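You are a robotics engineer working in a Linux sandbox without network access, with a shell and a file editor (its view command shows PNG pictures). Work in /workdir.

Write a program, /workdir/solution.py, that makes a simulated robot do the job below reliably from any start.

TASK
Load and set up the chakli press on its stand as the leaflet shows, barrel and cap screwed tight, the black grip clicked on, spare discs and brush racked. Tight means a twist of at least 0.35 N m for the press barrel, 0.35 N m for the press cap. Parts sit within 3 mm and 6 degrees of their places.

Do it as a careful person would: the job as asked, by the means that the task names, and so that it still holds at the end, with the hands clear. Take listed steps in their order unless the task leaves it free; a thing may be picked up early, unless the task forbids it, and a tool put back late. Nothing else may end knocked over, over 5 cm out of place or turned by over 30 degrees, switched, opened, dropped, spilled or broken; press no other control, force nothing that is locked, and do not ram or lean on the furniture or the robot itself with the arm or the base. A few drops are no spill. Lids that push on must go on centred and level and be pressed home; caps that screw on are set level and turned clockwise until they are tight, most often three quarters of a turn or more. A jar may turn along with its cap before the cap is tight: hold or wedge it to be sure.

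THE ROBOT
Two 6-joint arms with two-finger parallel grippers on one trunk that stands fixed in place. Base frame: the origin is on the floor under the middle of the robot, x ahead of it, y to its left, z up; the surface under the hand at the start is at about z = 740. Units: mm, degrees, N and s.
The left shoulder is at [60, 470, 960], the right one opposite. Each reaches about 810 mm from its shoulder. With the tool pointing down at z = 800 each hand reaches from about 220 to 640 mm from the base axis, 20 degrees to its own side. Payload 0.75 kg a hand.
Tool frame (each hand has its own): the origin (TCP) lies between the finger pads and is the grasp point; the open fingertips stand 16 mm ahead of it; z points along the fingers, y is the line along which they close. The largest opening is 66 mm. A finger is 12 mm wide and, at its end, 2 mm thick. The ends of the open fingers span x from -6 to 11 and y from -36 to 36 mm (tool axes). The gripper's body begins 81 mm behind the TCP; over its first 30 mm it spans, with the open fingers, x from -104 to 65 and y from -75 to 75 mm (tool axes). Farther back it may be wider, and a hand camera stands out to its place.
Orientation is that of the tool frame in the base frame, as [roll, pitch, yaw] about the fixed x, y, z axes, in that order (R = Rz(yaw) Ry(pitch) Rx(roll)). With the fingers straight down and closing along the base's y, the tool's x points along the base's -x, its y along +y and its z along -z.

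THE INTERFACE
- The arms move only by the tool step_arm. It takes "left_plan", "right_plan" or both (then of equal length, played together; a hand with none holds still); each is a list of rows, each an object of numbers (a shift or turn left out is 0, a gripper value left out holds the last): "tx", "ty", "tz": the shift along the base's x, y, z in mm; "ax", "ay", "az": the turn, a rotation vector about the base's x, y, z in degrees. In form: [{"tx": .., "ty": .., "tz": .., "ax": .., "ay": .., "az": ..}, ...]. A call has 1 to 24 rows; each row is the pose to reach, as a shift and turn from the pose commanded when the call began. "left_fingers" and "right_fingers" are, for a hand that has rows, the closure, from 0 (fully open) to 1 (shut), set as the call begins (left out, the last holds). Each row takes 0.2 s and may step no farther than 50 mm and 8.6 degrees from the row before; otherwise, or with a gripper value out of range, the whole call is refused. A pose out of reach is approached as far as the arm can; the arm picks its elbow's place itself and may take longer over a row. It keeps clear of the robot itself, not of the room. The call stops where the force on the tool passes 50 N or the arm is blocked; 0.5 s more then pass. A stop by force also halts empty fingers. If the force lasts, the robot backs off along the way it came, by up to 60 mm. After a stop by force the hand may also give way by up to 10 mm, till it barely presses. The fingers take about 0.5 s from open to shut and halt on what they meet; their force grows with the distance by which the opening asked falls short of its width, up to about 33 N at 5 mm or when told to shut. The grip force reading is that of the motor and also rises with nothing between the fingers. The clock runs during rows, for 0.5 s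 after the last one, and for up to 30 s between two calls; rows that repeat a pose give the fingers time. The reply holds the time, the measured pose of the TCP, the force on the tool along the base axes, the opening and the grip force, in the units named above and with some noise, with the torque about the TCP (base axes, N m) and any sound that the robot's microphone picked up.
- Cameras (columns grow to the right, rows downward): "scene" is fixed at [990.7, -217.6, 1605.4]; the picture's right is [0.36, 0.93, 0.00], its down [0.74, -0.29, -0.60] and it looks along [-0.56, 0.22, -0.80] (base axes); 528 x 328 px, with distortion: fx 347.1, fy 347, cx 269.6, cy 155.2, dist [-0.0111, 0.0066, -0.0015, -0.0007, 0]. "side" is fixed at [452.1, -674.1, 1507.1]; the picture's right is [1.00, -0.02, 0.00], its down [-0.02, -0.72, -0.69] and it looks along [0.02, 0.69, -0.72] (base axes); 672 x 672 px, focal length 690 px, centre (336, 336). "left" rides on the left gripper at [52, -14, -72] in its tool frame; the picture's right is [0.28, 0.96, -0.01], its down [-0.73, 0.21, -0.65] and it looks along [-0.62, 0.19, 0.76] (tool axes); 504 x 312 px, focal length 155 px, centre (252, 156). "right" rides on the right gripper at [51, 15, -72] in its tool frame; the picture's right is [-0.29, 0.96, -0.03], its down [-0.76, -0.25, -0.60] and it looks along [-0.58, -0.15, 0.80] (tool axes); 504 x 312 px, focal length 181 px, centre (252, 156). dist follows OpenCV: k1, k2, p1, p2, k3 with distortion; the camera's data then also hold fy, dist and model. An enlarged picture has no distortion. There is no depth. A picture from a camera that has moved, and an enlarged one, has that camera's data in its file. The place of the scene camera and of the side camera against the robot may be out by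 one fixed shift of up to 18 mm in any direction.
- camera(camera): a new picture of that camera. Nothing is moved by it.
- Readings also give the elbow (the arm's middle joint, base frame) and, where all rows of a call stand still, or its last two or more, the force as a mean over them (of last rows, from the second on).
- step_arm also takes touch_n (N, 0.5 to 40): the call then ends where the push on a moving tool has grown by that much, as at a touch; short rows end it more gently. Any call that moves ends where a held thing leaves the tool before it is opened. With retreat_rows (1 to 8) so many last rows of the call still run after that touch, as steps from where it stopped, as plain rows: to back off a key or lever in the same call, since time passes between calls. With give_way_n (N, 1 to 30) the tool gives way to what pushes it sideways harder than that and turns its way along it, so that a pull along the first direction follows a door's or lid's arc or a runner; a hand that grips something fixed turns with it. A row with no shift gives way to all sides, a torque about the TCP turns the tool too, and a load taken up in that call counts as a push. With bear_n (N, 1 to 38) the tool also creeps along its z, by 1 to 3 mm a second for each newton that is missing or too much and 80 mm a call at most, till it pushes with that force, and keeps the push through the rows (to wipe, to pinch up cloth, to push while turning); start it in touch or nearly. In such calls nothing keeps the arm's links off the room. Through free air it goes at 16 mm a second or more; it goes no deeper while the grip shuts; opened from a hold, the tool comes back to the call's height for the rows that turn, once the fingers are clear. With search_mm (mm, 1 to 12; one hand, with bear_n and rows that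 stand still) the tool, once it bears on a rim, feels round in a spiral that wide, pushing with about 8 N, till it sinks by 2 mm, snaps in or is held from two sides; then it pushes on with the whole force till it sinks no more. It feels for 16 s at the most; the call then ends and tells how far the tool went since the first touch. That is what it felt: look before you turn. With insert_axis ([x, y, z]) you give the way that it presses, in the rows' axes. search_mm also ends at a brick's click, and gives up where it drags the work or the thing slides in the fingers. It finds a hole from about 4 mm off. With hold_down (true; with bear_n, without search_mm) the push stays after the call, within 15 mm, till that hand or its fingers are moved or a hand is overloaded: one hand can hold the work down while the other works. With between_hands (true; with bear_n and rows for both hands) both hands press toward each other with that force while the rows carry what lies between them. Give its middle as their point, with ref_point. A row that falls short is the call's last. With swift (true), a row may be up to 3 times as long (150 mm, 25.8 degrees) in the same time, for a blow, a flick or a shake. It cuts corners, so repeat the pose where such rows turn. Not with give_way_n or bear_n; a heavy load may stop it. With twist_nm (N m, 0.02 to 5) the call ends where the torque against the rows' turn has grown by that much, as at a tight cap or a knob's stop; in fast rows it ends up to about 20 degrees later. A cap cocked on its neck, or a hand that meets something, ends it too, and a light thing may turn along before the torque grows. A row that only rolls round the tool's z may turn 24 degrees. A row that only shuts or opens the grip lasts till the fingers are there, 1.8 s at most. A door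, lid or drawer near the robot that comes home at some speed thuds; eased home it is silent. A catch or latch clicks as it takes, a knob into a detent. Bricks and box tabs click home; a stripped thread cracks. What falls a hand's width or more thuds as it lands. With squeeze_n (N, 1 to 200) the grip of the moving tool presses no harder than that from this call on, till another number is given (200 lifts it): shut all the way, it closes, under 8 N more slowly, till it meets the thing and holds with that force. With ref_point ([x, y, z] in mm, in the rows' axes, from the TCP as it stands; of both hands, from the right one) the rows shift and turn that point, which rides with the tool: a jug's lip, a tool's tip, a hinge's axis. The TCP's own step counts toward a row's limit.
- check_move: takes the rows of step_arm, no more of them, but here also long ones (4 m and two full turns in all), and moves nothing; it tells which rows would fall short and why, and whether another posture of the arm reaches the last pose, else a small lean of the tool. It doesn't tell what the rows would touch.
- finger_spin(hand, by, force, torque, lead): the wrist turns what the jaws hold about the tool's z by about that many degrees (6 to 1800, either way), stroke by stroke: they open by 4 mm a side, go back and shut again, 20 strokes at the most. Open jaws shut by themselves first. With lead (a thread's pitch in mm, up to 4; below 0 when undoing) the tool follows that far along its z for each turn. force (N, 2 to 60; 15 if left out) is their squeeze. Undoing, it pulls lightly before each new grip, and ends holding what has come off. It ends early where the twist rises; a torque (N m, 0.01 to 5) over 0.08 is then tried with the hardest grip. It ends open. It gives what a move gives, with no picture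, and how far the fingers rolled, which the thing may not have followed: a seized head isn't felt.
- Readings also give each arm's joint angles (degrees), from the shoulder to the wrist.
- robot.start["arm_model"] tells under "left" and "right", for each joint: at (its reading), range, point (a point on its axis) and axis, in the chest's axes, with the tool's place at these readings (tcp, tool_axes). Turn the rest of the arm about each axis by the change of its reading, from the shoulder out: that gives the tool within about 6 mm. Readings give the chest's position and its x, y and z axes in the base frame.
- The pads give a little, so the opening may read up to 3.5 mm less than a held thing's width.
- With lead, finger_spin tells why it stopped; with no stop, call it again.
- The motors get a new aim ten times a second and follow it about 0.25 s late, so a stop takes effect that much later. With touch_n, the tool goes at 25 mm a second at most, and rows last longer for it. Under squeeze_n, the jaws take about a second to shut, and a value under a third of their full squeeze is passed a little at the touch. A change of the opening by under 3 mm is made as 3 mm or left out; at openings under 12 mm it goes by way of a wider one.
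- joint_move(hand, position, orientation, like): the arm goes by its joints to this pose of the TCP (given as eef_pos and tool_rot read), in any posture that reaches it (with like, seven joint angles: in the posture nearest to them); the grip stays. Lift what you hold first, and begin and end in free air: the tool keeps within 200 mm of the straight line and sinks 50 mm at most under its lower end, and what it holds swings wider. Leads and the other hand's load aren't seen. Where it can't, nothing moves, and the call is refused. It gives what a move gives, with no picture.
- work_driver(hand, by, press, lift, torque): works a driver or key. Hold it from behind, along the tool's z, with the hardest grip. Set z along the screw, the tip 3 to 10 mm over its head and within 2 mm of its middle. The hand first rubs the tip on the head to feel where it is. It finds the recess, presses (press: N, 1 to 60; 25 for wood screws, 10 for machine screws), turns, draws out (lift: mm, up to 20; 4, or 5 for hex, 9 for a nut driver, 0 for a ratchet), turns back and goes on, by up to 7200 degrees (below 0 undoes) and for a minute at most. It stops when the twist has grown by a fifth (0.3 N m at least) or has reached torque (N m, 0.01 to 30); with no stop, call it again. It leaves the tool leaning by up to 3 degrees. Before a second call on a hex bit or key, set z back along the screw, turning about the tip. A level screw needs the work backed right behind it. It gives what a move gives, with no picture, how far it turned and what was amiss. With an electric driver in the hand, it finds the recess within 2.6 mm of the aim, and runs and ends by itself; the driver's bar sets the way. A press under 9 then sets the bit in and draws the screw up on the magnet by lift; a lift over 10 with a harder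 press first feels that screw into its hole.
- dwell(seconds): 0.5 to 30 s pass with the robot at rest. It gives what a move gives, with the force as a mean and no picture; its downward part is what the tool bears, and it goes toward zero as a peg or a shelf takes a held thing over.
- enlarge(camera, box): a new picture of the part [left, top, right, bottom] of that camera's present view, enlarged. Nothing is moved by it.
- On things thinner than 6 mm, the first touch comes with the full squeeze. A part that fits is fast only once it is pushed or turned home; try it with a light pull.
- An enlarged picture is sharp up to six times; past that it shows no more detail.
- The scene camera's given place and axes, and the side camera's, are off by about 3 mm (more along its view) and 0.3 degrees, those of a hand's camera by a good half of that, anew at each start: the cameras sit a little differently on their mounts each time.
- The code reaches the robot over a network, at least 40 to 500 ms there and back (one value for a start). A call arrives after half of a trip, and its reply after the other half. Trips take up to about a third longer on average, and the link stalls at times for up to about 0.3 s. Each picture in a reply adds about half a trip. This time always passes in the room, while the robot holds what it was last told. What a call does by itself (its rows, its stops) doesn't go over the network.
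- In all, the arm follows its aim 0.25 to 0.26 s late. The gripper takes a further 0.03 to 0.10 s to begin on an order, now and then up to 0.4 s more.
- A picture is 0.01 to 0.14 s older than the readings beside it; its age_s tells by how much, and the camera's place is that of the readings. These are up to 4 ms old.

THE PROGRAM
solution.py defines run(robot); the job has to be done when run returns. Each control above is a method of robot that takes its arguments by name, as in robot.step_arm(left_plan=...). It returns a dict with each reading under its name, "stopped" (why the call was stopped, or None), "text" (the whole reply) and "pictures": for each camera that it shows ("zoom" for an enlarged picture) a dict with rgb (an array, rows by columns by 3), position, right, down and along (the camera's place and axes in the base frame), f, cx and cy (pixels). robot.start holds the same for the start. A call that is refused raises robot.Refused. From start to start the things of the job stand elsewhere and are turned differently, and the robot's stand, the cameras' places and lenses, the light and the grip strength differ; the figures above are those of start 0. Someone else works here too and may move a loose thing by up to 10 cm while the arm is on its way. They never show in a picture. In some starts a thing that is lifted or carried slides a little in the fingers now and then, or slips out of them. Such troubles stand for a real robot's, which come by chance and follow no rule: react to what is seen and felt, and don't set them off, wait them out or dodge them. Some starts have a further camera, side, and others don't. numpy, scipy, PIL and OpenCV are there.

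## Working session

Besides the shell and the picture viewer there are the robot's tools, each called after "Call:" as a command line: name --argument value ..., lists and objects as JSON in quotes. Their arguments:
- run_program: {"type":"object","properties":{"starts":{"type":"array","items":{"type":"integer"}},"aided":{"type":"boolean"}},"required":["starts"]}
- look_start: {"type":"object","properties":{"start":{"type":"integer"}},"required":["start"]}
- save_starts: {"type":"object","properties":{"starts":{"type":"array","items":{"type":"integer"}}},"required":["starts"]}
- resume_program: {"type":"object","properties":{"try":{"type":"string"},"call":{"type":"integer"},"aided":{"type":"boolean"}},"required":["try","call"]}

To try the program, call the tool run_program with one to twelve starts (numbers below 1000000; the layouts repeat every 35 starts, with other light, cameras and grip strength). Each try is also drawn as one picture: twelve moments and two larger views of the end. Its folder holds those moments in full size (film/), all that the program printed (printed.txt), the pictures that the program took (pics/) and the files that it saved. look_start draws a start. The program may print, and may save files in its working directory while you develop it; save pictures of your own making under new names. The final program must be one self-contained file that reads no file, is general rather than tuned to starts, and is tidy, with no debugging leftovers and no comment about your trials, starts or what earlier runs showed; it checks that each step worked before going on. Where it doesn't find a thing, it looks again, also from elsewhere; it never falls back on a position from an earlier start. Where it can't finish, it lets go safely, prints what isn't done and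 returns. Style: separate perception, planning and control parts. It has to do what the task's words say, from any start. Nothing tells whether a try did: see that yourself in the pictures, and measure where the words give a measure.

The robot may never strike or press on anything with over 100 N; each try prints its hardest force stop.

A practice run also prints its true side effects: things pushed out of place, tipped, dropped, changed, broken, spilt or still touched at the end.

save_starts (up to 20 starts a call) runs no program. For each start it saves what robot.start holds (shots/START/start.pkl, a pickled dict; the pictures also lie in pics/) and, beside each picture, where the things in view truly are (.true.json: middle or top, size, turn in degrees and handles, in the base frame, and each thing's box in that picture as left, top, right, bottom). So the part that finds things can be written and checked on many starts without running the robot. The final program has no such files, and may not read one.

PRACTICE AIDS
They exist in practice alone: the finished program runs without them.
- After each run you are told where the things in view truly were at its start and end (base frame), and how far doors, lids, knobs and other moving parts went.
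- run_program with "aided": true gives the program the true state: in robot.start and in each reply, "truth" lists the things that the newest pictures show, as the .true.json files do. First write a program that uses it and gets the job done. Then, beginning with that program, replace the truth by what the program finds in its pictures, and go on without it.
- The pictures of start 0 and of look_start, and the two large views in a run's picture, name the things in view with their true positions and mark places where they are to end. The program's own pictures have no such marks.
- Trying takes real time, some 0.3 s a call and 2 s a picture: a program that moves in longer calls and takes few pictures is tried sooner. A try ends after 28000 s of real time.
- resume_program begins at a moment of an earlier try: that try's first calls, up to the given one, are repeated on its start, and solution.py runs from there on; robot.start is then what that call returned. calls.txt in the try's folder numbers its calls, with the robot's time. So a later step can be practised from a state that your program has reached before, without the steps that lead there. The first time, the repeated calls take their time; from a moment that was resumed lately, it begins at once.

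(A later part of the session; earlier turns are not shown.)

```bash
cd /workdir && ls && wc -l src/*.py
```

```text
build.py
dd.py
dev.py
devhead.py
devtail.py
dn.py
e.py
ed.py
exp
hs.py
lg
lint.py
lt.py
mont.py
mp.py
mv.py
ovs
ph
pics
pk.py
pl.py
pp
raw.py
rb.py
rs
runs
shots
solution.py
src
start0
tc.py
th.py
tl.py
tm.py
tr.py
tru.py
tw.py
tx.py
ty.py
tz.py
v
   242 src/a_head.py
   207 src/b_models.py
   268 src/c_edges.py
   101 src/d_kinematics.py
   126 src/e_calibration.py
   330 src/f_scene.py
   382 src/g_planning.py
   215 src/h_control.py
   202 src/i_looking.py
   368 src/j_skills.py
   274 src/z_job.py
  2715 total
```

```bash
cd /workdir && cat src/j_skills.py src/z_job.py
```

```text
# ============================================================================ control: handling

HOVER = 16.0    # how high over its first rim a part is held to be looked at
PECKS = np.r_[np.zeros((2, 3)), polygon(1, 0, 4)[[0, 2, 1, 3]]]
LEAST_TWIST = 0.42      # the twist that the task asks for, with the wrist's own friction


def holding(arm):
    """Whether the fingers stand as far apart as the part that they took is wide."""
    width = arm.hold.width * arm.load.scale
    return max(0.55, width - (12 if arm.load.kind.soft else 4.5)) < arm.gap < width + 3


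class Hands(Scout):
    """The skills: take, carry, put in, let go, screw, click on."""

    def take(self, move):
        """Close the fingers on a part. Tells whether it did, or found the part elsewhere and needs a new plan."""
        part, arm = move.part, move.arm
        if not self.approach(move):
            return False
        tool, width = part.pose @ move.grasp, move.hold.width * part.scale
        self.close_in(arm, tool, move.hold.depth + 9, abs(opening(move.hold, part.scale) - width) / 2)
        if move.hold.grounded:
            arm.line_to(shift(-Z * 1.5) @ tool, 10, force=-3 * Z)
        slide = inverse(tool) @ arm.pose
        if move.hold.inside:
            arm.widen(width)
        else:
            arm.set_gap(0, rows=4, squeeze_n=4 if part.kind.soft else 200)
        say("  closed", part.name, "gap", arm.gap, "of", width, difference(slide, np.eye(4)))  # DEV
        arm.load, arm.hold = part, move.hold
        arm.grasp = move.grasp @ motion(difference(slide, np.eye(4)) * [1, 0, 1, 0, 1, 0])
        if not holding(arm):
            raise Mishap(f"the fingers did not close on the {part.name}")
        return True

    def seize(self, move):
        """Take a part that has to be where it was last seen. Returns the arm."""
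        if not self.take(move):
            raise Mishap(f"the {move.part.name} is not where it was")
        return move.arm

    def approach(self, move):
        """Bring the open hand over a part, with two looks on the way. Tells whether it lies about as planned."""
        part, arm = move.part, move.arm
        if not np.isfinite(move.cost):
            raise Stuck(f"the {part.name} cannot be reached")
        planned, gap = part.pose, opening(move.hold, part.scale)
        self.travel(arm, backed_off(arm, part.pose @ move.grasp, 80))
        if abs(arm.gap - gap) > 3:
            arm.set_gap(gap, squeeze_n=200)
        views = []
        for distance in (35, None):
            views.append(arm.look(np.vstack(part.solids()), 12))
            if not self.see(part, views, edge_on=move.hold.flat):
                self.refind_stand() if part is self.scene.stand else self.refind(part)
                return False
            if (np.array(part.offset(part.pose, planned)) > 8).any():
                return False
            if distance:
                arm.line_to(backed_off(arm, part.pose @ move.grasp, distance), 80)
        return True

    def see(self, part, views, edge_on):
        """Bring a part's pose up to date from pictures. Seen edge on, it takes its height from what it stands on."""
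        scene = self.scene
        if part is scene.stand:
            return self.see_stand(views[-1], 8)
        if edge_on and abs(sunk := scene.sunk(part, part.pose)) < 6:
            part.pose = shift(Z * sunk) @ part.pose
        sigmas = (3, 3, 0 if edge_on else 2.5, 3, 3, 6)
        found = scene.refine(part, views[-1:], 8, sigmas)
        if found.good and len(views) > 1 and part.offset(found.pose, part.pose)[0] < 3:
            part.pose = found.pose
            found = scene.refine(part, views, 0, sigmas)
        found.score += part.kind.ragged
        if found.good:
            part.pose = part.settled(found.pose)
        return found.good

    def close_in(self, arm, tool, above, play):
        """Bring the open fingers down round a part."""
        for _ in range(3):
            self.settle(arm, shift(Z * above) @ tool, min(2.5, 0.5 * play))
            arm.line_to(tool, 20)
            if length((arm.pose - tool)[:3, 3]) > 1.5:
                arm.line_to(tool, 10)
            if length((arm.pose - tool)[:3, 3]) < 3:
                return
        raise Mishap("the fingers did not get round the part")

    @staticmethod
    def settle(arm, tool, tolerance, tries=4):
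        """Come down to a pose in free air, again if the joints stick too far beside it."""
        for attempt in range(tries):
            if attempt:
                arm.line_to(shift(Z * 5) @ tool, 30, rest=0)
            arm.line_to(tool, 15 if attempt else 40)
            say("   settle", difference(arm.pose, tool))  # DEV
            if length((arm.pose - tool)[:2, 3]) < tolerance:
                break

    def check_load(self, arm):
        """See how the part sits in the fingers. Returns by how many mm it has slid."""
        part, tool = arm.load, arm.pose
        if not holding(arm):
            raise Mishap(f"the {part.name} has slipped out")
        before = part.pose = tool @ inverse(arm.grasp)
        squash = min(1, (arm.gap + 1) / (arm.hold.width * part.scale)) if part.kind.soft else 1
        wobble = 0 if arm.hold.flat or part.kind.soft else 1.5
        found = match_held(part, arm.look(np.vstack(part.solids()), 10), tool, squash, wobble)
        say("  held", part.name, found.score, int(found.shown), arm.gap, carry(found.pose - part.pose, part.middle) @ arm.pose[:3, :3], difference(found.pose, part.pose)[3:] @ arm.pose[:3, :3])  # DEV
        if found.good:
            part.pose, arm.grasp = found.pose, inverse(found.pose) @ tool
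        elif found.score < 0.3:
            raise Mishap(f"the {part.name} is not in the fingers as it was taken")
        return np.linalg.norm(carry(part.pose - before, part.shape.corners), axis=1).max()

    def bring(self, arm, goal, height):
        """Carry the held part over a pose. Returns the turn, of those that leave it the same, that it has there."""
        for _ in range(3):
            alike = self.planner.best_alike(arm, goal)
            if alike is None:
                raise Mishap(f"the {arm.load.name} cannot be set down as it is held")
            self.travel(arm, arm.chain.within_reach(shift(Z * (height + HOVER)) @ goal @ alike @ arm.grasp, 20), 120)
            if self.check_load(arm) < 5:
                break
        return alike

    def pass_rim(self, arm, place, spread, depth):
        """Lower the held part `depth` mm past a rim that it meets within `spread` mm of this place, if it goes in."""
        for aside in carry(turn(Z * heading((place @ arm.grasp)[:, 0])), spread * PECKS):
            tool = place @ arm.grasp
            aim = shift(aside) @ tool
            self.settle(arm, shift(Z * 4) @ aim, 1.2, 2)
            for deep in range(3, depth + 7, 3):
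                arm.line_to(shift(-Z * deep) @ aim, 12, learn=False)
                sunk = (tool - arm.pose)[2, 3]
                say("   rim", 0, deep, difference(arm.pose, tool)[:3] @ self.scene.stand.pose[:3, :3], difference(arm.pose, tool)[3:])  # DEV
                if sunk > depth:
                    return True
                if deep - sunk > 3:
                    break
            arm.line_to(shift(Z * 9) @ aim, 30)
            if self.check_load(arm) > 8:
                break
        return False

    @staticmethod
    def set_down(arm, tool, slack):
        """Lower the held part till it rests, pushing if that is over `slack` mm short. Tells whether it came near."""
        for push in (2, 5, 8):
            arm.line_to(shift(-Z * 1.5) @ tool, 30, force=-push * Z)
            say("   down", push, difference(arm.pose, tool))  # DEV
            if (arm.pose - tool)[2, 3] < slack:
                return True
        return (arm.pose - tool)[2, 3] < slack + 5

    @staticmethod
    def push_home(arm, tool):
        """Push the held part down a bore that grips it, with little more force than that takes."""
        push = 0
        for _ in range(30):
            short = (arm.pose - tool)[2, 3]
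            if short < 0.8 or push > 28:
                break
            aim = max(short - 6, 0)
            arm.line_to(shift(Z * aim) @ tool, 20, force=-push * Z)
            say("   push", push, arm.force[2], difference(arm.pose, tool))  # DEV
            push += np.clip(0.6 * ((arm.pose - tool)[2, 3] - aim), -1, 3)

    def push_in(self, arm, tool, depth):
        """Push the held part so deep into a bore that may grip it. Tells whether it entered."""
        self.settle(arm, shift(Z * (depth + 3)) @ tool, 0.8)
        arm.load.mounted = True
        self.push_home(arm, tool)
        arm.load.mounted = (arm.pose - tool)[2, 3] < depth - 4
        return arm.load.mounted

    def push_on(self, part, seat, holds):
        """Set a part upright and home that is in its bore already, where lifting it would take the press along."""
        move, _ = self.planner.stroke(part, holds)
        arm = self.seize(move)
        tool = min(seat @ part.symmetries @ arm.grasp, key=lambda tool: length(difference(tool, arm.pose)[3:]))
        arm.line_to(shift(Z * max((arm.pose - tool)[2, 3], 0)) @ tool, 15, learn=False)
        self.push_home(arm, tool)
        self.let_go(arm)

    def hang(self, arm, tool, slack):
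        """Hold a part still at a pose, or as much higher as the fingers need to open. Tells whether it got there."""
        fingers = carry(tool, hand_points(round(arm.gap), arm.side))
        room = 3.5 if arm.load.kind.soft else 1.2
        tool = shift(Z * max(0, Relief(self.scene, arm.load).overlap(fingers, 0) + room)) @ tool
        self.settle(arm, tool, 0.7, 10)
        if (arm.pose - tool)[2, 3] < -0.5:
            arm.line_to(shift(Z * 0.5) @ tool, 10)
        return (arm.pose - tool)[2, 3] < slack

    def let_go(self, arm, drop=0.0):
        """Open the fingers, little by little if the part has a drop to fall, and draw back to where the hand sees it."""
        part, tool = arm.load, arm.pose
        part.pose, arm.load = shift(-Z * drop) @ tool @ inverse(arm.grasp), None
        if not drop:
            arm.exert(tool)
        else:
            arm.widen(arm.hold.width * part.scale + 1)
            if part.kind.soft:
                arm.line_to(shift(Z * 10) @ tool, 30)
        arm.set_gap(opening(arm.hold, part.scale), rows=3)
        arm.line_to(arm.chain.within_reach(shift(Z * 25) @ tool, 20), 40)
        self.travel(arm, backed_off(arm, tool, 85), 100)

    def level_in(self, disc, ring):
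        """Free a disc that has caught on the ring's top: the socket bears it while the ring slides from under it."""
        stand, overhang = self.scene.stand, unit((disc.centre - ring.centre) * [1, 1, 0])
        way = carry(stand.pose, (SOCKET + Z * 7) * stand.scale) - ring.pose[:3, 3]
        arm = self.seize(self.planner.shifting(ring, way))
        home, ring.mounted = arm.pose, False
        before, after = way - 3 * overhang, way + 7 * overhang
        for stage in (Z * 40, before + Z * 26, before, after, after + Z * 26, Z * 40):
            arm.line_to(shift(stage) @ home, 25)
        if not (self.pass_rim(arm, shift(Z * 7) @ ring.pose, 1, 3) and self.set_down(arm, home, 2)):
            raise Mishap(f"the {ring.name} did not go back in")
        ring.mounted = True
        self.let_go(arm)

    def put_aside(self, arm, place):
        alike = self.bring(arm, place, 14 * (arm.load.kind is DISC))
        self.set_down(arm, place @ alike @ arm.grasp, 4)
        self.let_go(arm)

    def lay_down(self, arm):
        """Put what a hand holds on a free place, going by feel."""
        arm.load.pose = arm.pose @ inverse(arm.grasp)
        place = self.planner.resting_place(arm)
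        if place is not None:
            tool = place @ self.planner.best_alike(arm, place) @ arm.grasp
            self.travel(arm, arm.chain.within_reach(shift(Z * 25) @ tool, 20), 120)
            self.set_down(arm, tool, 4)
        self.let_go(arm)

    def end_stroke(self, arm):
        part, seated = arm.load, arm.load.pose
        self.let_go(arm)
        part.pose = seated
        self.check_stand(arm)

    def screw(self, part, tightening):
        """Turn a part down its thread, stroke by stroke, until it has borne the twist long enough."""
        beats = tightening.beats
        for _ in range(20):
            part.pose = part.settled(part.pose)
            move, angle = self.planner.stroke(part, tightening.holds)
            arm = self.seize(move)
            begun = arm.q[5]  # DEV
            if self.spin(arm, angle):
                beats = self.tighten(arm, tightening, beats)
            say("  stroke", part.name, arm.name, angle, begun - arm.q[5], beats)  # DEV
            self.end_stroke(arm)
            if beats <= 0:
                return
        raise Stuck(f"the {part.name} does not get tight")

    @staticmethod
    def spin(arm, angle):
        """Turn the held part clockwise down its thread. Tells whether the twist has risen."""
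        start = arm.pose
        axis = (start @ inverse(arm.grasp))[:3, 3]
        arm.exert(start, 3)
        path = [shift(-Z * LEAD * a / 360) @ turn(-Z * a, axis) @ start for a in np.linspace(0, angle, 60)[1:]]
        reply = arm.follow(arm.chain.solve(np.array(path)), 34, force=-3 * Z, twist_nm=0.2)
        return bool(reply["stopped"]) or arm.torque[2] > 0.2

    @staticmethod
    def tighten(arm, tightening, beats):
        """Keep up the twist on the held part for some beats, or till it turns on or slips far. Returns those left.

        A beat in which the pads slip counts the less, the weaker the twist was.
        """
        start, turned = arm.pose, 0
        axis = (start @ inverse(arm.grasp))[:3, 3]
        asked = wanted = tightening.twist
        for _ in range(3 * tightening.beats + 10):
            arm.exert(shift(Z * (arm.pose - start)[2, 3]) @ turn(-Z * turned, axis) @ start, tightening.push, asked)
            turned = difference(start, arm.pose)[5]
            beats -= np.interp(arm.torque[2], [LEAST_TWIST, 0.82 * wanted], [0, 1])
            asked = min(asked + np.clip(0.5 * (wanted - arm.torque[2]), -0.3, 0.07), 1.3 * wanted)
            say("   twist", turned, arm.torque[2], arm.force[2], (arm.pose - start)[2, 3])  # DEV
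            if beats <= 0 or turned > 32:
                break
        return beats

    def click_on(self, grip, rod):
        """Press the grip home while the other hand pinches the rod, which spares the dough."""
        cost, holder, pinch, presser, press = self.planner.brace(rod, carry(grip.pose, Z * GRIP_HEIGHT * grip.scale))
        say("brace", cost, holder.name, holder.chain.solve(pinch).round(), pinch[:3, 2], presser.chain.solve(press).round())  # DEV
        if not np.isfinite(cost):
            raise Stuck("the press cannot be reached with both hands")
        holder.set_gap(WIDEST, squeeze_n=200)
        presser.set_gap(0, squeeze_n=200)
        self.travel(holder, pinch @ shift(-Z * 60))
        try:
            self.pinch(holder, pinch, ROD_WIDTH * grip.scale)
< truncated lines 307-330 >
...inched", arm.gap, difference(arm.pose, tool)[:3] @ tool[:3, :3])  # DEV
            if abs(arm.gap + 1 - width) < 3:
                return
            arm.set_gap(WIDEST, rows=3)
        raise Mishap("the fingers did not close on the plunger's rod")

    def press(self, arm, tool):
        """Push down with the shut fingers, harder and harder until there is a snap."""
        self.settle(arm, shift(Z * 5) @ tool, 1.5)
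        arm.line_to(tool, 15, force=-2 * Z)
        for push in range(4, 47, 3):
            if arm.snapped or arm.force[2] > 37 or (tool - arm.pose)[2, 3] > 11:
                break
            arm.exert(shift(Z * (arm.pose - tool)[2, 3]) @ tool, push)
            say("   press", push, arm.force[2], difference(arm.pose, tool)[:3])  # DEV
        arm.exert(arm.pose)
        arm.line_to(arm.chain.within_reach(shift(Z * 25) @ tool, 20), 40)

    def drag_stand(self, arm, way):
        """Slide the stand that a hand has taken, pulling the harder the more it lags."""
        start, goal = arm.pose, shift(way) @ self.scene.stand.pose  # DEV
        start, pull = arm.pose, 11 * unit(way)
        for share in [*np.linspace(0, 1, int(length(way) / 30) + 2)[1:], 1, 1]:
            aim = shift(share * way) @ start
            arm.line_to(aim, 40, force=pull - (3 + 0.4 * length(pull)) * Z)
            lag = (aim - arm.pose)[:3, 3]
            pull += 0.18 * lag * [1, 1, 0]
            say("  dragged", lag, pull, arm.gap, arm.force)  # DEV
            if lag[2] < -3.5 or length(pull) > 25 or (share == 1 and length(lag) < 5):
                break
        self.release_stand(arm)
        say("  stand now", difference(self.scene.stand.pose, goal))  # DEV

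    def release_stand(self, arm):
        stand, before = self.scene.stand, self.scene.stand.pose
        self.let_go(arm)
        after, stand.pose = stand.pose, before
        self.scene.move_stand(shift([*after[:2, 3], before[2, 3]]) @ turn(Z * heading(after[:, 0])))
        self.refind_stand()


# ============================================================================ the job

@dataclass
class Step:
    """One picture of the leaflet. A place is given as a part that is already there and a point in its frame."""
    part: Part
    rims: list          # the places where the part meets a rim on its way down
    seat: tuple
    drop: float = 0.0   # how far above its seat it is let go, where the fingers cannot follow it down
    slack: float = 2.0  # how far short of its seat it may rest before it is screwed or pressed home
    snug: bool = False  # whether the bore past its rim may grip it
    attitude: np.ndarray = field(default_factory=lambda: np.eye(4))
    done: bool = False


def leaflet_steps(scene):
    stand, middle = scene.stand, POCKET * [1, 1, 0]
    ring, star, barrel, dough, plunger, wing, cap, grip, brush = scene.parts[len(SLOTS):]
    scene.parts[:len(SLOTS)] = sorted(scene.parts[:len(SLOTS)], key=lambda disc: disc.centre[0])
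    on_edge = turn(Y * 90) @ shift(-scene.parts[0].middle)
    return [*(Step(disc, [(stand, slot + Z * 22.5)], (stand, slot + Z * 9), attitude=on_edge)
              for disc, slot in zip(scene.parts, SLOTS)),
            Step(ring, [(stand, middle)], (stand, POCKET)),
            Step(star, [], (ring, Z * 5.6), drop=14.5),
            Step(barrel, [(ring, Z * RING_HEIGHT)], (ring, Z * 8), slack=6.5),
            Step(dough, [(barrel, Z * 85)], (barrel, Z * 0), drop=49.5, slack=5),
            Step(plunger, [(barrel, Z * 88)], (barrel, Z * 58.2), slack=1, snug=True),
            Step(wing, [(barrel, Z * 87.3)], (barrel, Z * 70.2), attitude=turn(Z * 1.5)),
            Step(cap, [(plunger, Z * 71), (plunger, Z * 57), (barrel, Z * 88)], (barrel, Z * 76.5), slack=7),
            Step(grip, [(plunger, Z * 88)], (plunger, Z * 74), slack=3.5),
            Step(brush, [(stand, SOCKET + Z * 18)], (stand, SOCKET), slack=4)]


class Job(Hands):
    """Works through the leaflet, checks each step and tries it again after a mishap."""

    steps = ()
    berth = None    # where the stand was put for the work

    def work(self):
        self.persist(self.get_bearings)
        self.steps = leaflet_steps(self.scene)
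        self.persist(self.arrange_stand)
        self.order_discs()
        sequels = {BARREL: self.screw_barrel, DOUGH: self.retighten_barrel, WING: self.check_plunger,
                   CAP: self.screw_cap, GRIP: self.click_grip}
        for step in self.steps:
            if step.part.kind is DISC and SKIP_DISCS:  # DEV
                continue  # DEV
            for arm in self.arms:
                arm.snapped = False
            self.persist(self.mount, step)
            if step.part.kind in sequels:
                self.persist(sequels[step.part.kind], step)
            step.done = True

    def persist(self, action, *arguments):
        for _ in range(6):
            try:
                self.recover()
                return action(*arguments)
            except Mishap as mishap:
                say("MISHAP", mishap)  # DEV
                reason = str(mishap)
        raise Stuck(reason)

    def step_of(self, kind):
        return next(step for step in self.steps if step.part.kind is kind)

    def recover(self):
        """After something went wrong: empty the hands, find what has fallen or got lost, and fetch the stand back."""
        for arm in self.arms:
            part = arm.load
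            if part and not self.unload(arm):
                self.find_fallen(part)
        if self.steps and self.scene.missing():
            self.find_missing()
        if self.berth is not None and length(self.scene.stand.centre - self.berth) > 20:
            self.arrange_stand()

    def unload(self, arm):
        """Let go of a part where that is safe. Tells whether it was still in the fingers."""
        if arm.load is self.scene.stand:
            self.release_stand(arm)
        elif arm.load.mounted:
            self.end_stroke(arm)
        elif holding(arm):
            self.lay_down(arm)
        else:
            self.let_go(arm)
            return False
        return True

    def find_fallen(self, part):
        """Find a part that has left the fingers: in its seat, if it hung over that, or round about."""
        last_seen = part.centre
        step = next(step for step in self.steps if step.part is part)
        seat = self.place_of(step, step.seat)
        if length((carry(seat, part.middle) - last_seen)[:2]) < 15:
            part.pose = seat
            if self.inspect(part):
                part.mounted = self.is_in(step)
                return
        self.refind(part, last_seen)
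        part.mounted = self.is_in(step)

    def place_of(self, step, place, above=0.0):
        base, point = place
        scene = self.scene
        spot = carry(base.pose, point * scene.scale) + Z * above * scene.scale
        return shift(spot) @ turn(Z * heading(scene.stand.pose[:, 0])) @ step.attitude

    def sits(self, step, slack=0.0):
        """Whether a part was last seen at its place, or no more than `slack` above it."""
        part, seat = step.part, self.place_of(step, step.seat)
        off = carry(part.pose - seat, part.middle)
        say("SITS", part.name, carry(inverse(self.scene.stand.pose), part.pose[:3, 3]) / part.scale, off, part.offset(part.pose, seat)[1])  # DEV
        return (length(off[:2]) < (5 if part.kind.soft else 3) and -3 < off[2] < max(2.5, slack + 1)
                and part.offset(part.pose, seat)[1] < 6)

    def is_in(self, step):
        """Whether a part was last seen where it needs no lifting: at its place, or with its foot in a snug bore."""
        if not step.snug:
            return self.sits(step, step.slack)
        off = (step.part.pose - self.place_of(step, step.rims[0]))[:3, 3]
        return length(off[:2]) < 6 and off[2] < -3

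    def arrange_stand(self):
        """Slide the stand to where both hands reach it well, after clearing its way; a long way in several pulls."""
        stand, planner = self.scene.stand, self.planner
        for _ in range(9):
            way, blockers = planner.stand_shift()
            say("stand shift", way, [b.name for b in blockers], planner.stand_cost(stand.pose), planner.stand_cost(shift(way) @ stand.pose))  # DEV
            move = min([Move(np.inf), *(planner.clearing(part, planner.room_for_press(way)) for part in blockers)], key=COST)
            while not blockers and length(way) > 9 and not np.isfinite((move := planner.shifting(stand, way)).cost):
                way = 0.6 * way
            if not np.isfinite(move.cost):
                break
            if self.take(move):
                self.put_aside(move.arm, move.stopover) if blockers else self.drag_stand(move.arm, way)
        self.berth = stand.centre

    def order_discs(self):
        """Fill the slots toward the hand that takes the discs, so that the last one can serve to pass them on."""
        discs = self.steps[:len(SLOTS)]
        shoulder = self.handier(discs[0].part.centre).chain.shoulder
        first, last = (length(self.place_of(step, step.seat)[:3, 3] - shoulder) for step in (discs[0], discs[-1]))
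        if first < last:
            self.steps[:len(SLOTS)] = discs[::-1]

    def fetch(self, step):
        part = step.part
        for _ in range(8):
            move = self.planner.move(part, self.place_of(step, step.seat, step.drop))
            np.isfinite(move.cost) and say("STEP", move.part.name, move.cost, move.arm.name, move.hold.spot, move.hold.toward, move.stopover is not None and move.stopover[:3, 3], move.arm.chain.solve(move.part.pose @ move.grasp).round())  # DEV
            if self.take(move):
                if move.stopover is None:
                    return move.arm
                self.put_aside(move.arm, move.stopover)
        raise Mishap(f"the {part.name} could not be taken")

    def see_base(self, arm, step):
        """With the part in hand, see exactly where the things are that it has to meet. Tells whether they stayed."""
        scene, hover = self.scene, arm.pose
        bases = [base for base in dict([*step.rims, step.seat]) if base.kind in (RING, BARREL)]
        lookout = self.planner.lookout(arm, [scene.stand, *bases])
        aside = length((lookout - hover)[:3, 3]) > 1
        say("  lookout", (lookout - hover)[:3, 3] @ hover[:3, :3])  # DEV
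        if aside:
            self.travel(arm, lookout, 120)
        if not self.check_stand(arm):
            return False
        for base in bases:
            found = scene.refine(base, [arm.look(np.vstack(base.solids()), 6)], sigmas=(1.5, 1.5, 0, 0, 0, 2))
            if found.good and found.shown > 90:
                base.pose = found.pose
        if aside:
            self.travel(arm, hover, 120)
        return True

    def put_in(self, arm, step, spread):
        seat = self.place_of(step, step.seat, step.drop)
        height = (self.place_of(step, step.rims[0]) - seat)[2, 3] if step.rims else 0
        alike = self.bring(arm, seat, height)
        if not self.see_base(arm, step):
            return False
        seat = self.place_of(step, step.seat, step.drop) @ alike
        if step.snug:
            return self.push_in(arm, seat @ arm.grasp, height)
        for base, point in step.rims:
            depth = 8 if base.kind is PLUNGER else 3    # the plunger gives way on the dough
            if not self.pass_rim(arm, self.place_of(step, (base, point)) @ alike, spread, depth):
                return False
        return (self.hang if step.drop else self.set_down)(arm, seat @ arm.grasp, step.slack)

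    def mount(self, step):
        part, seat = step.part, self.place_of(step, step.seat)
        if part.kind is STAR and not part.mounted and length((part.centre - seat[:3, 3])[:2]) < 14:
            self.level_in(part, self.scene.part(RING))
            part.pose = seat
            self.persist(self.mount, self.step_of(RING))
        elif not part.mounted:
            arm = self.fetch(step)
            if not any(self.put_in(arm, step, spread) for spread in (0.8, 1.3, 0.8, 1.8)):
                raise Mishap(f"the {part.name} did not go in")
            part.mounted = True
            self.let_go(arm, step.drop * part.scale)
        elif step.snug and not self.sits(step):
            self.push_on(part, seat, BY_PIN)
        if not self.inspect(part):
            self.refind(part)
        part.mounted = self.is_in(step)
        if not self.sits(step, step.slack):
            raise Mishap(f"the {part.name} does not sit in its place")
        if part.kind in (RING, BARREL):
            part.pose = part.settled(part.pose)

    def check_plunger(self, _):
        """The plunger has to be upright for the cap, and the wing grip may have brushed it."""
        self.mount(self.step_of(PLUNGER))

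    def screw_barrel(self, step):
        self.screw(step.part, BARREL_HOME)
        if not (self.inspect(step.part) and self.sits(step)):
            raise Mishap("the barrel is tight short of its seat")
        step.part.pose = step.part.settled(step.part.pose)

    def retighten_barrel(self, _):
        """The dough's weight settles the star disc, which eases the barrel on it."""
        self.screw(self.scene.part(BARREL), BARREL_AGAIN)

    def screw_cap(self, step):
        wing, plunger = self.scene.part(WING), self.scene.part(PLUNGER)
        self.screw(step.part, CAP_HOME)
        if not (self.inspect(step.part, wing) and self.sits(step)):
            raise Mishap("the cap is tight short of its seat")
        wing.pose = wing.settled(wing.pose, 10)
        if not self.sits(self.step_of(WING)):
            raise Stuck("the wing grip has turned along with the cap")
        plunger.pose = shift([*step.part.pose[:2, 3], plunger.pose[2, 3]])
        self.inspect(plunger)

    def click_grip(self, step):
        grip, cap = step.part, self.scene.part(CAP)
        if not any(arm.snapped for arm in self.arms):
            self.click_on(grip, carry(cap.pose, Z * CAP_HEIGHT * cap.scale) + Z * 3)
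        if not (self.inspect(grip) and self.sits(step) and any(arm.snapped for arm in self.arms)):
            raise Mishap("the black grip did not click on")

    def finish(self):
        """Leave nothing in the fingers, and the hands clear of the work."""
        for _ in range(4):
            try:
                for arm in self.arms:
                    if arm.load:
                        self.unload(arm)
                return self.park()
            except (Mishap, Stuck) as trouble:
                reason = str(trouble)
        for arm in self.arms:
            arm.set_gap(WIDEST)
        raise Stuck(reason)


def run(robot):
    job = Job(robot)
    for action in (job.work, job.finish):
        try:
            action()
        except (Mishap, Stuck) as trouble:
            undone = [step.part.name for step in job.steps if not step.done] if job.steps else ["the whole job"]
            print(f"Stopped, because {trouble}. Not done: {', '.join(undone or ['parking the hands'])}.")
```

```bash
cd /workdir && ./lg 038_start15 560 720 | cut -c1-200 | tail -130
```

```text
561 see plunger 0.65 520 [0.1 -0.5 -0.4] [0.0 0.0 -0.]
563 see plunger 0.67 477 [-0.8 0.8 2.1] [0.7 0.6 -0.0]
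563 see plunger 0.66 997 [0.8 -0.7 -1.6] [-0.7 -0.6 -0.0]
564 settle [-0.09 1.2 0.5 0.0 0.1 0.1]
567 closed plunger gap 9.2 of 10.27 [0.2 0.9 -1.4 0. 0.0 -0.1]
571 held plunger 0.67 272 9.2 [0.6 0.2 -1.4] [0.0 1.5 0.2]
571 lookout [16.4 57.48 -51.7]
573 see stand 0.82 [55] [-0.3 -2.9 0.6 -0.7]
574 see barrel 0.66 145 [0.6 -0.3 0.] [-0. 0. -0.]
576 settle [-0.15 0.8 -1.1 0.0 0.0 0.0]
578 settle [-0.17 0.2 -1.2 0.1 0.0 -0.0]
579 push 0 4.1 [0.22 0.0 30.8 -0.3 0.1 -0.0]
580 push 2.5 4.8 [-0. 0.7 22.97 0. 0.4 0.0]
581 push 1.5 4.4 [0.06 0.6 16.5 0.2 0.3 0.]
582 push 1.23 5.2 [-0.1 0.8 10.3 -0.1 0.4 0.0]
583 push 1.12 5.2 [0.0 0.6 3.4 -0.0 0.1 -0.0]
584 push 0.56 5.2 [0.1 0.5 1.8 -0.0 0.1 -0.]
585 push 1.65 5.7 [0.0 0.3 0.7 -0.1 0.0 0.0]
594 see stand 0.82 [364] [-0.0 2.9 -0.2 0.6]
597 see plunger 0.74 787 [-0.4 -0.6 -1.7] [-0.0 -0.1 0.0]
597 SITS plunger [0.87 -30.8 58.1] [-0.3 -0.3 -0.9] 0.14
597 STEP wing grip 5.27 left [0. 0. 3.] [0.4 -0.3 -0.8] False [52. 43. 89. -27. 71. 141.]
602 see wing grip 0.58 680 [-0.5 -0.2 0.0] [-0.8 0.5 -0.7]
604 see wing grip 0.57 697 [0.1 -0.8 0.1] [-0.7 0.5 -0.0]
604 see wing grip 0.58 1377 [-0.1 0.0 0.1] [0.0 0.0 0.0]
605 settle [0.66 -1.2 0.3 0.1 0.1 -0.2]
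607 settle [-0.03 -0.7 0.9 0.1 0.0 0.0]
609 closed wing grip gap 61.2 of 62.27 [-0.1 0.4 -0.0 -0.1 -0.2 0.1]
613 held wing grip 0.55 690 61.2 [0.1 0.1 0.7] [0.3 1.1 0.2]
613 lookout [0. 0. 0.]
614 see stand 0.93 [103] [1.2 0.5 0.2 0.1]
615 see barrel 0.68 460 [0.3 -0.9 0.] [-0. 0. -0.]
616 settle [0.21 1.3 -2.1 0.5 0.4 0.2]
618 settle [-0.24 0. -1.3 0.0 0.1 0.1]
619 rim 0 3 [0.62 -1.5 1.6] [-0.5 -0.2 -0.]
621 held wing grip 0.52 690 61.2 [0.3 -0.1 -0.5] [0.1 1.9 0.4]
622 settle [-0.08 1.1 -1.5 -0.0 0.3 0.1]
623 rim 0 3 [0.7 0.04 1.6] [-0.3 -0.2 0.1]
625 held wing grip 0.53 685 61.2 [0.2 -0.0 -0.3] [0.3 2.1 0.3]
626 settle [-0.28 0.8 -1.3 0. 0.1 0.1]
627 rim 0 3 [-0.2 -0.74 1.5] [-0.3 -0.4 0.1]
629 held wing grip 0.51 672 61.2 [-0.0 -0.2 -0.2] [0.6 3.1 0.7]
630 settle [-0.08 0.3 -1.3 0.1 0.3 0.0]
631 rim 0 3 [1.83 -1.0 2.3] [-0.3 -0.3 0.2]
633 held wing grip 0.52 667 61.2 [0.0 -0.2 -0.1] [0.6 1.3 0.4]
634 settle [-0.5 1.02 -1.2 0.2 -0.1 0.1]
635 rim 0 3 [0.15 -1.8 2.4] [-0.3 -0.2 0.]
637 held wing grip 0.51 657 61.2 [0.0 -0.0 -0.2] [0.0 1.2 0.2]
638 settle [-0.29 0.1 -1.0 0.0 -0.0 -0.0]
639 rim 0 3 [1.05 -0.1 2.3] [-0.4 -0.1 0.0]
641 held wing grip 0.47 645 61.2 [0. -0.1 -0.1] [0.2 1.3 0.3]
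644 held wing grip 0.48 645 61.2 [0.1 -0.0 -0.1] [0.1 0.1 0.1]
644 lookout [0. 0. 0.]
645 see stand 0.93 [87] [0.2 -0.0 0.2 0.0]
646 see barrel 0.69 487 [1. -0.6 0.] [-0. 0. -0.0]
647 settle [0.21 0.8 -1.1 0.2 -0.0 0.2]
648 rim 0 3 [1.4 -0.29 2.1] [-0.3 -0.3 0.3]
650 held wing grip 0.48 622 61.2 [-0.1 0.0 0.1] [0.4 1.5 0.3]
651 settle [0.39 1.0 -0.3 0.0 0.1 -0.1]
652 rim 0 3 [1.15 -0.4 2.1] [-0.4 -0.1 -0.0]
654 held wing grip 0.47 610 61.2 [-0.2 0.0 0.2] [0.8 1.4 0.6]
655 settle [0.39 0.5 -0.5 0.1 0.2 0.1]
656 rim 0 3 [-0.07 -0.4 2.1] [-0.6 -0.3 0.2]
658 held wing grip 0.47 592 61.2 [0.2 -0.3 -0.5] [-0.6 1.3 -0.1]
659 settle [-0.62 0.3 -1.5 -0.0 0.3 0.1]
660 rim 0 3 [1.15 -1.7 2.0] [-0.5 -0.1 0.0]
662 held wing grip 0.54 575 61.2 [0.4 0.2 -0.3] [-0.4 2.0 -0.1]
663 settle [0.63 1.8 -1.1 0.2 0.1 0.0]
665 settle [0.5 0.12 -1.2 -0.1 -0.0 -0.0]
666 rim 0 3 [0.21 -1.6 2.2] [-0.4 -0.3 -0.2]
668 held wing grip 0.59 530 61.2 [-0.1 0.1 0.1] [0.2 1.7 0.4]
669 settle [0.55 0.2 -0.8 0.1 0.1 0.1]
670 rim 0 3 [1.81 0.4 2.9] [-0.3 -0.3 0.0]
672 held wing grip 0.59 522 61.2 [-0.0 0.0 0.1] [-0.2 0.1 -0.1]
675 held wing grip 0.58 517 61.2 [0.3 -0.1 -0.5] [1.3 0.1 0.8]
675 lookout [25.36 7.4 -74.5]
678 see stand 0.93 [128] [0.2 -0.7 1.3 0.1]
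679 see barrel 0.66 717 [-1.4 1.1 0.] [-0. 0. -0.]
682 settle [-0.31 0.7 -0.5 -0.1 -0.1 0.2]
683 rim 0 3 [1.66 -1. 1.8] [-0.4 -0.5 0.3]
685 held wing grip 0.6 517 61.2 [0.64 0.1 -0.9] [-0.0 0.4 0.0]
686 settle [-0.5 0.5 -2.28 0.1 0.2 -0.0]
687 rim 0 3 [1.28 -1.9 1.7] [-0.5 -0.2 0.0]
689 held wing grip 0.58 517 61.2 [0.2 0.0 -0.3] [0.0 0.3 0.1]
690 settle [-0.28 0.3 -1.2 -0.0 -0.1 0.]
691 rim 0 3 [0.37 -0.8 1.9] [-0.4 -0.5 -0.0]
693 held wing grip 0.63 512 61.2 [3.5 -0.0 -0.9] [-0.9 4.3 1.5]
694 settle [-0.48 -0.5 -0.9 -0.0 0.1 0.1]
695 rim 0 3 [0.85 -1.8 1.7] [-0.3 -0.4 -0.0]
697 held wing grip 0.62 517 61.2 [0.2 -0.0 -1.5] [-1.2 -0.7 -0.4]
698 settle [-0.83 0.7 -1.7 0.0 0.0 0.2]
699 rim 0 3 [-0.4 -1.16 1.7] [-0.1 -0.5 -0.]
701 held wing grip 0.62 525 61.2 [1.6 -0.1 -2.3] [-0.2 0.4 -0.7]
702 settle [-0.11 0.3 -1.1 -0.0 0.2 0.0]
703 rim 0 3 [1.51 -0.4 1.4] [-0.2 -0.2 -0.1]
705 held wing grip 0.66 525 61.2 [-0.0 -0.0 -0.5] [0.2 -0.2 0.0]
705 MISHAP the wing grip cannot be set down as it is held
709 STEP wing grip 2.75 right [0. 0. 3.] [0. 0. -1.] False [-48. 41. 63. -0. 76. -12.]
713 see wing grip 0.26 707 [-7.4 -3.6 -7.9] [1.3 -0.4 -1.8]
```

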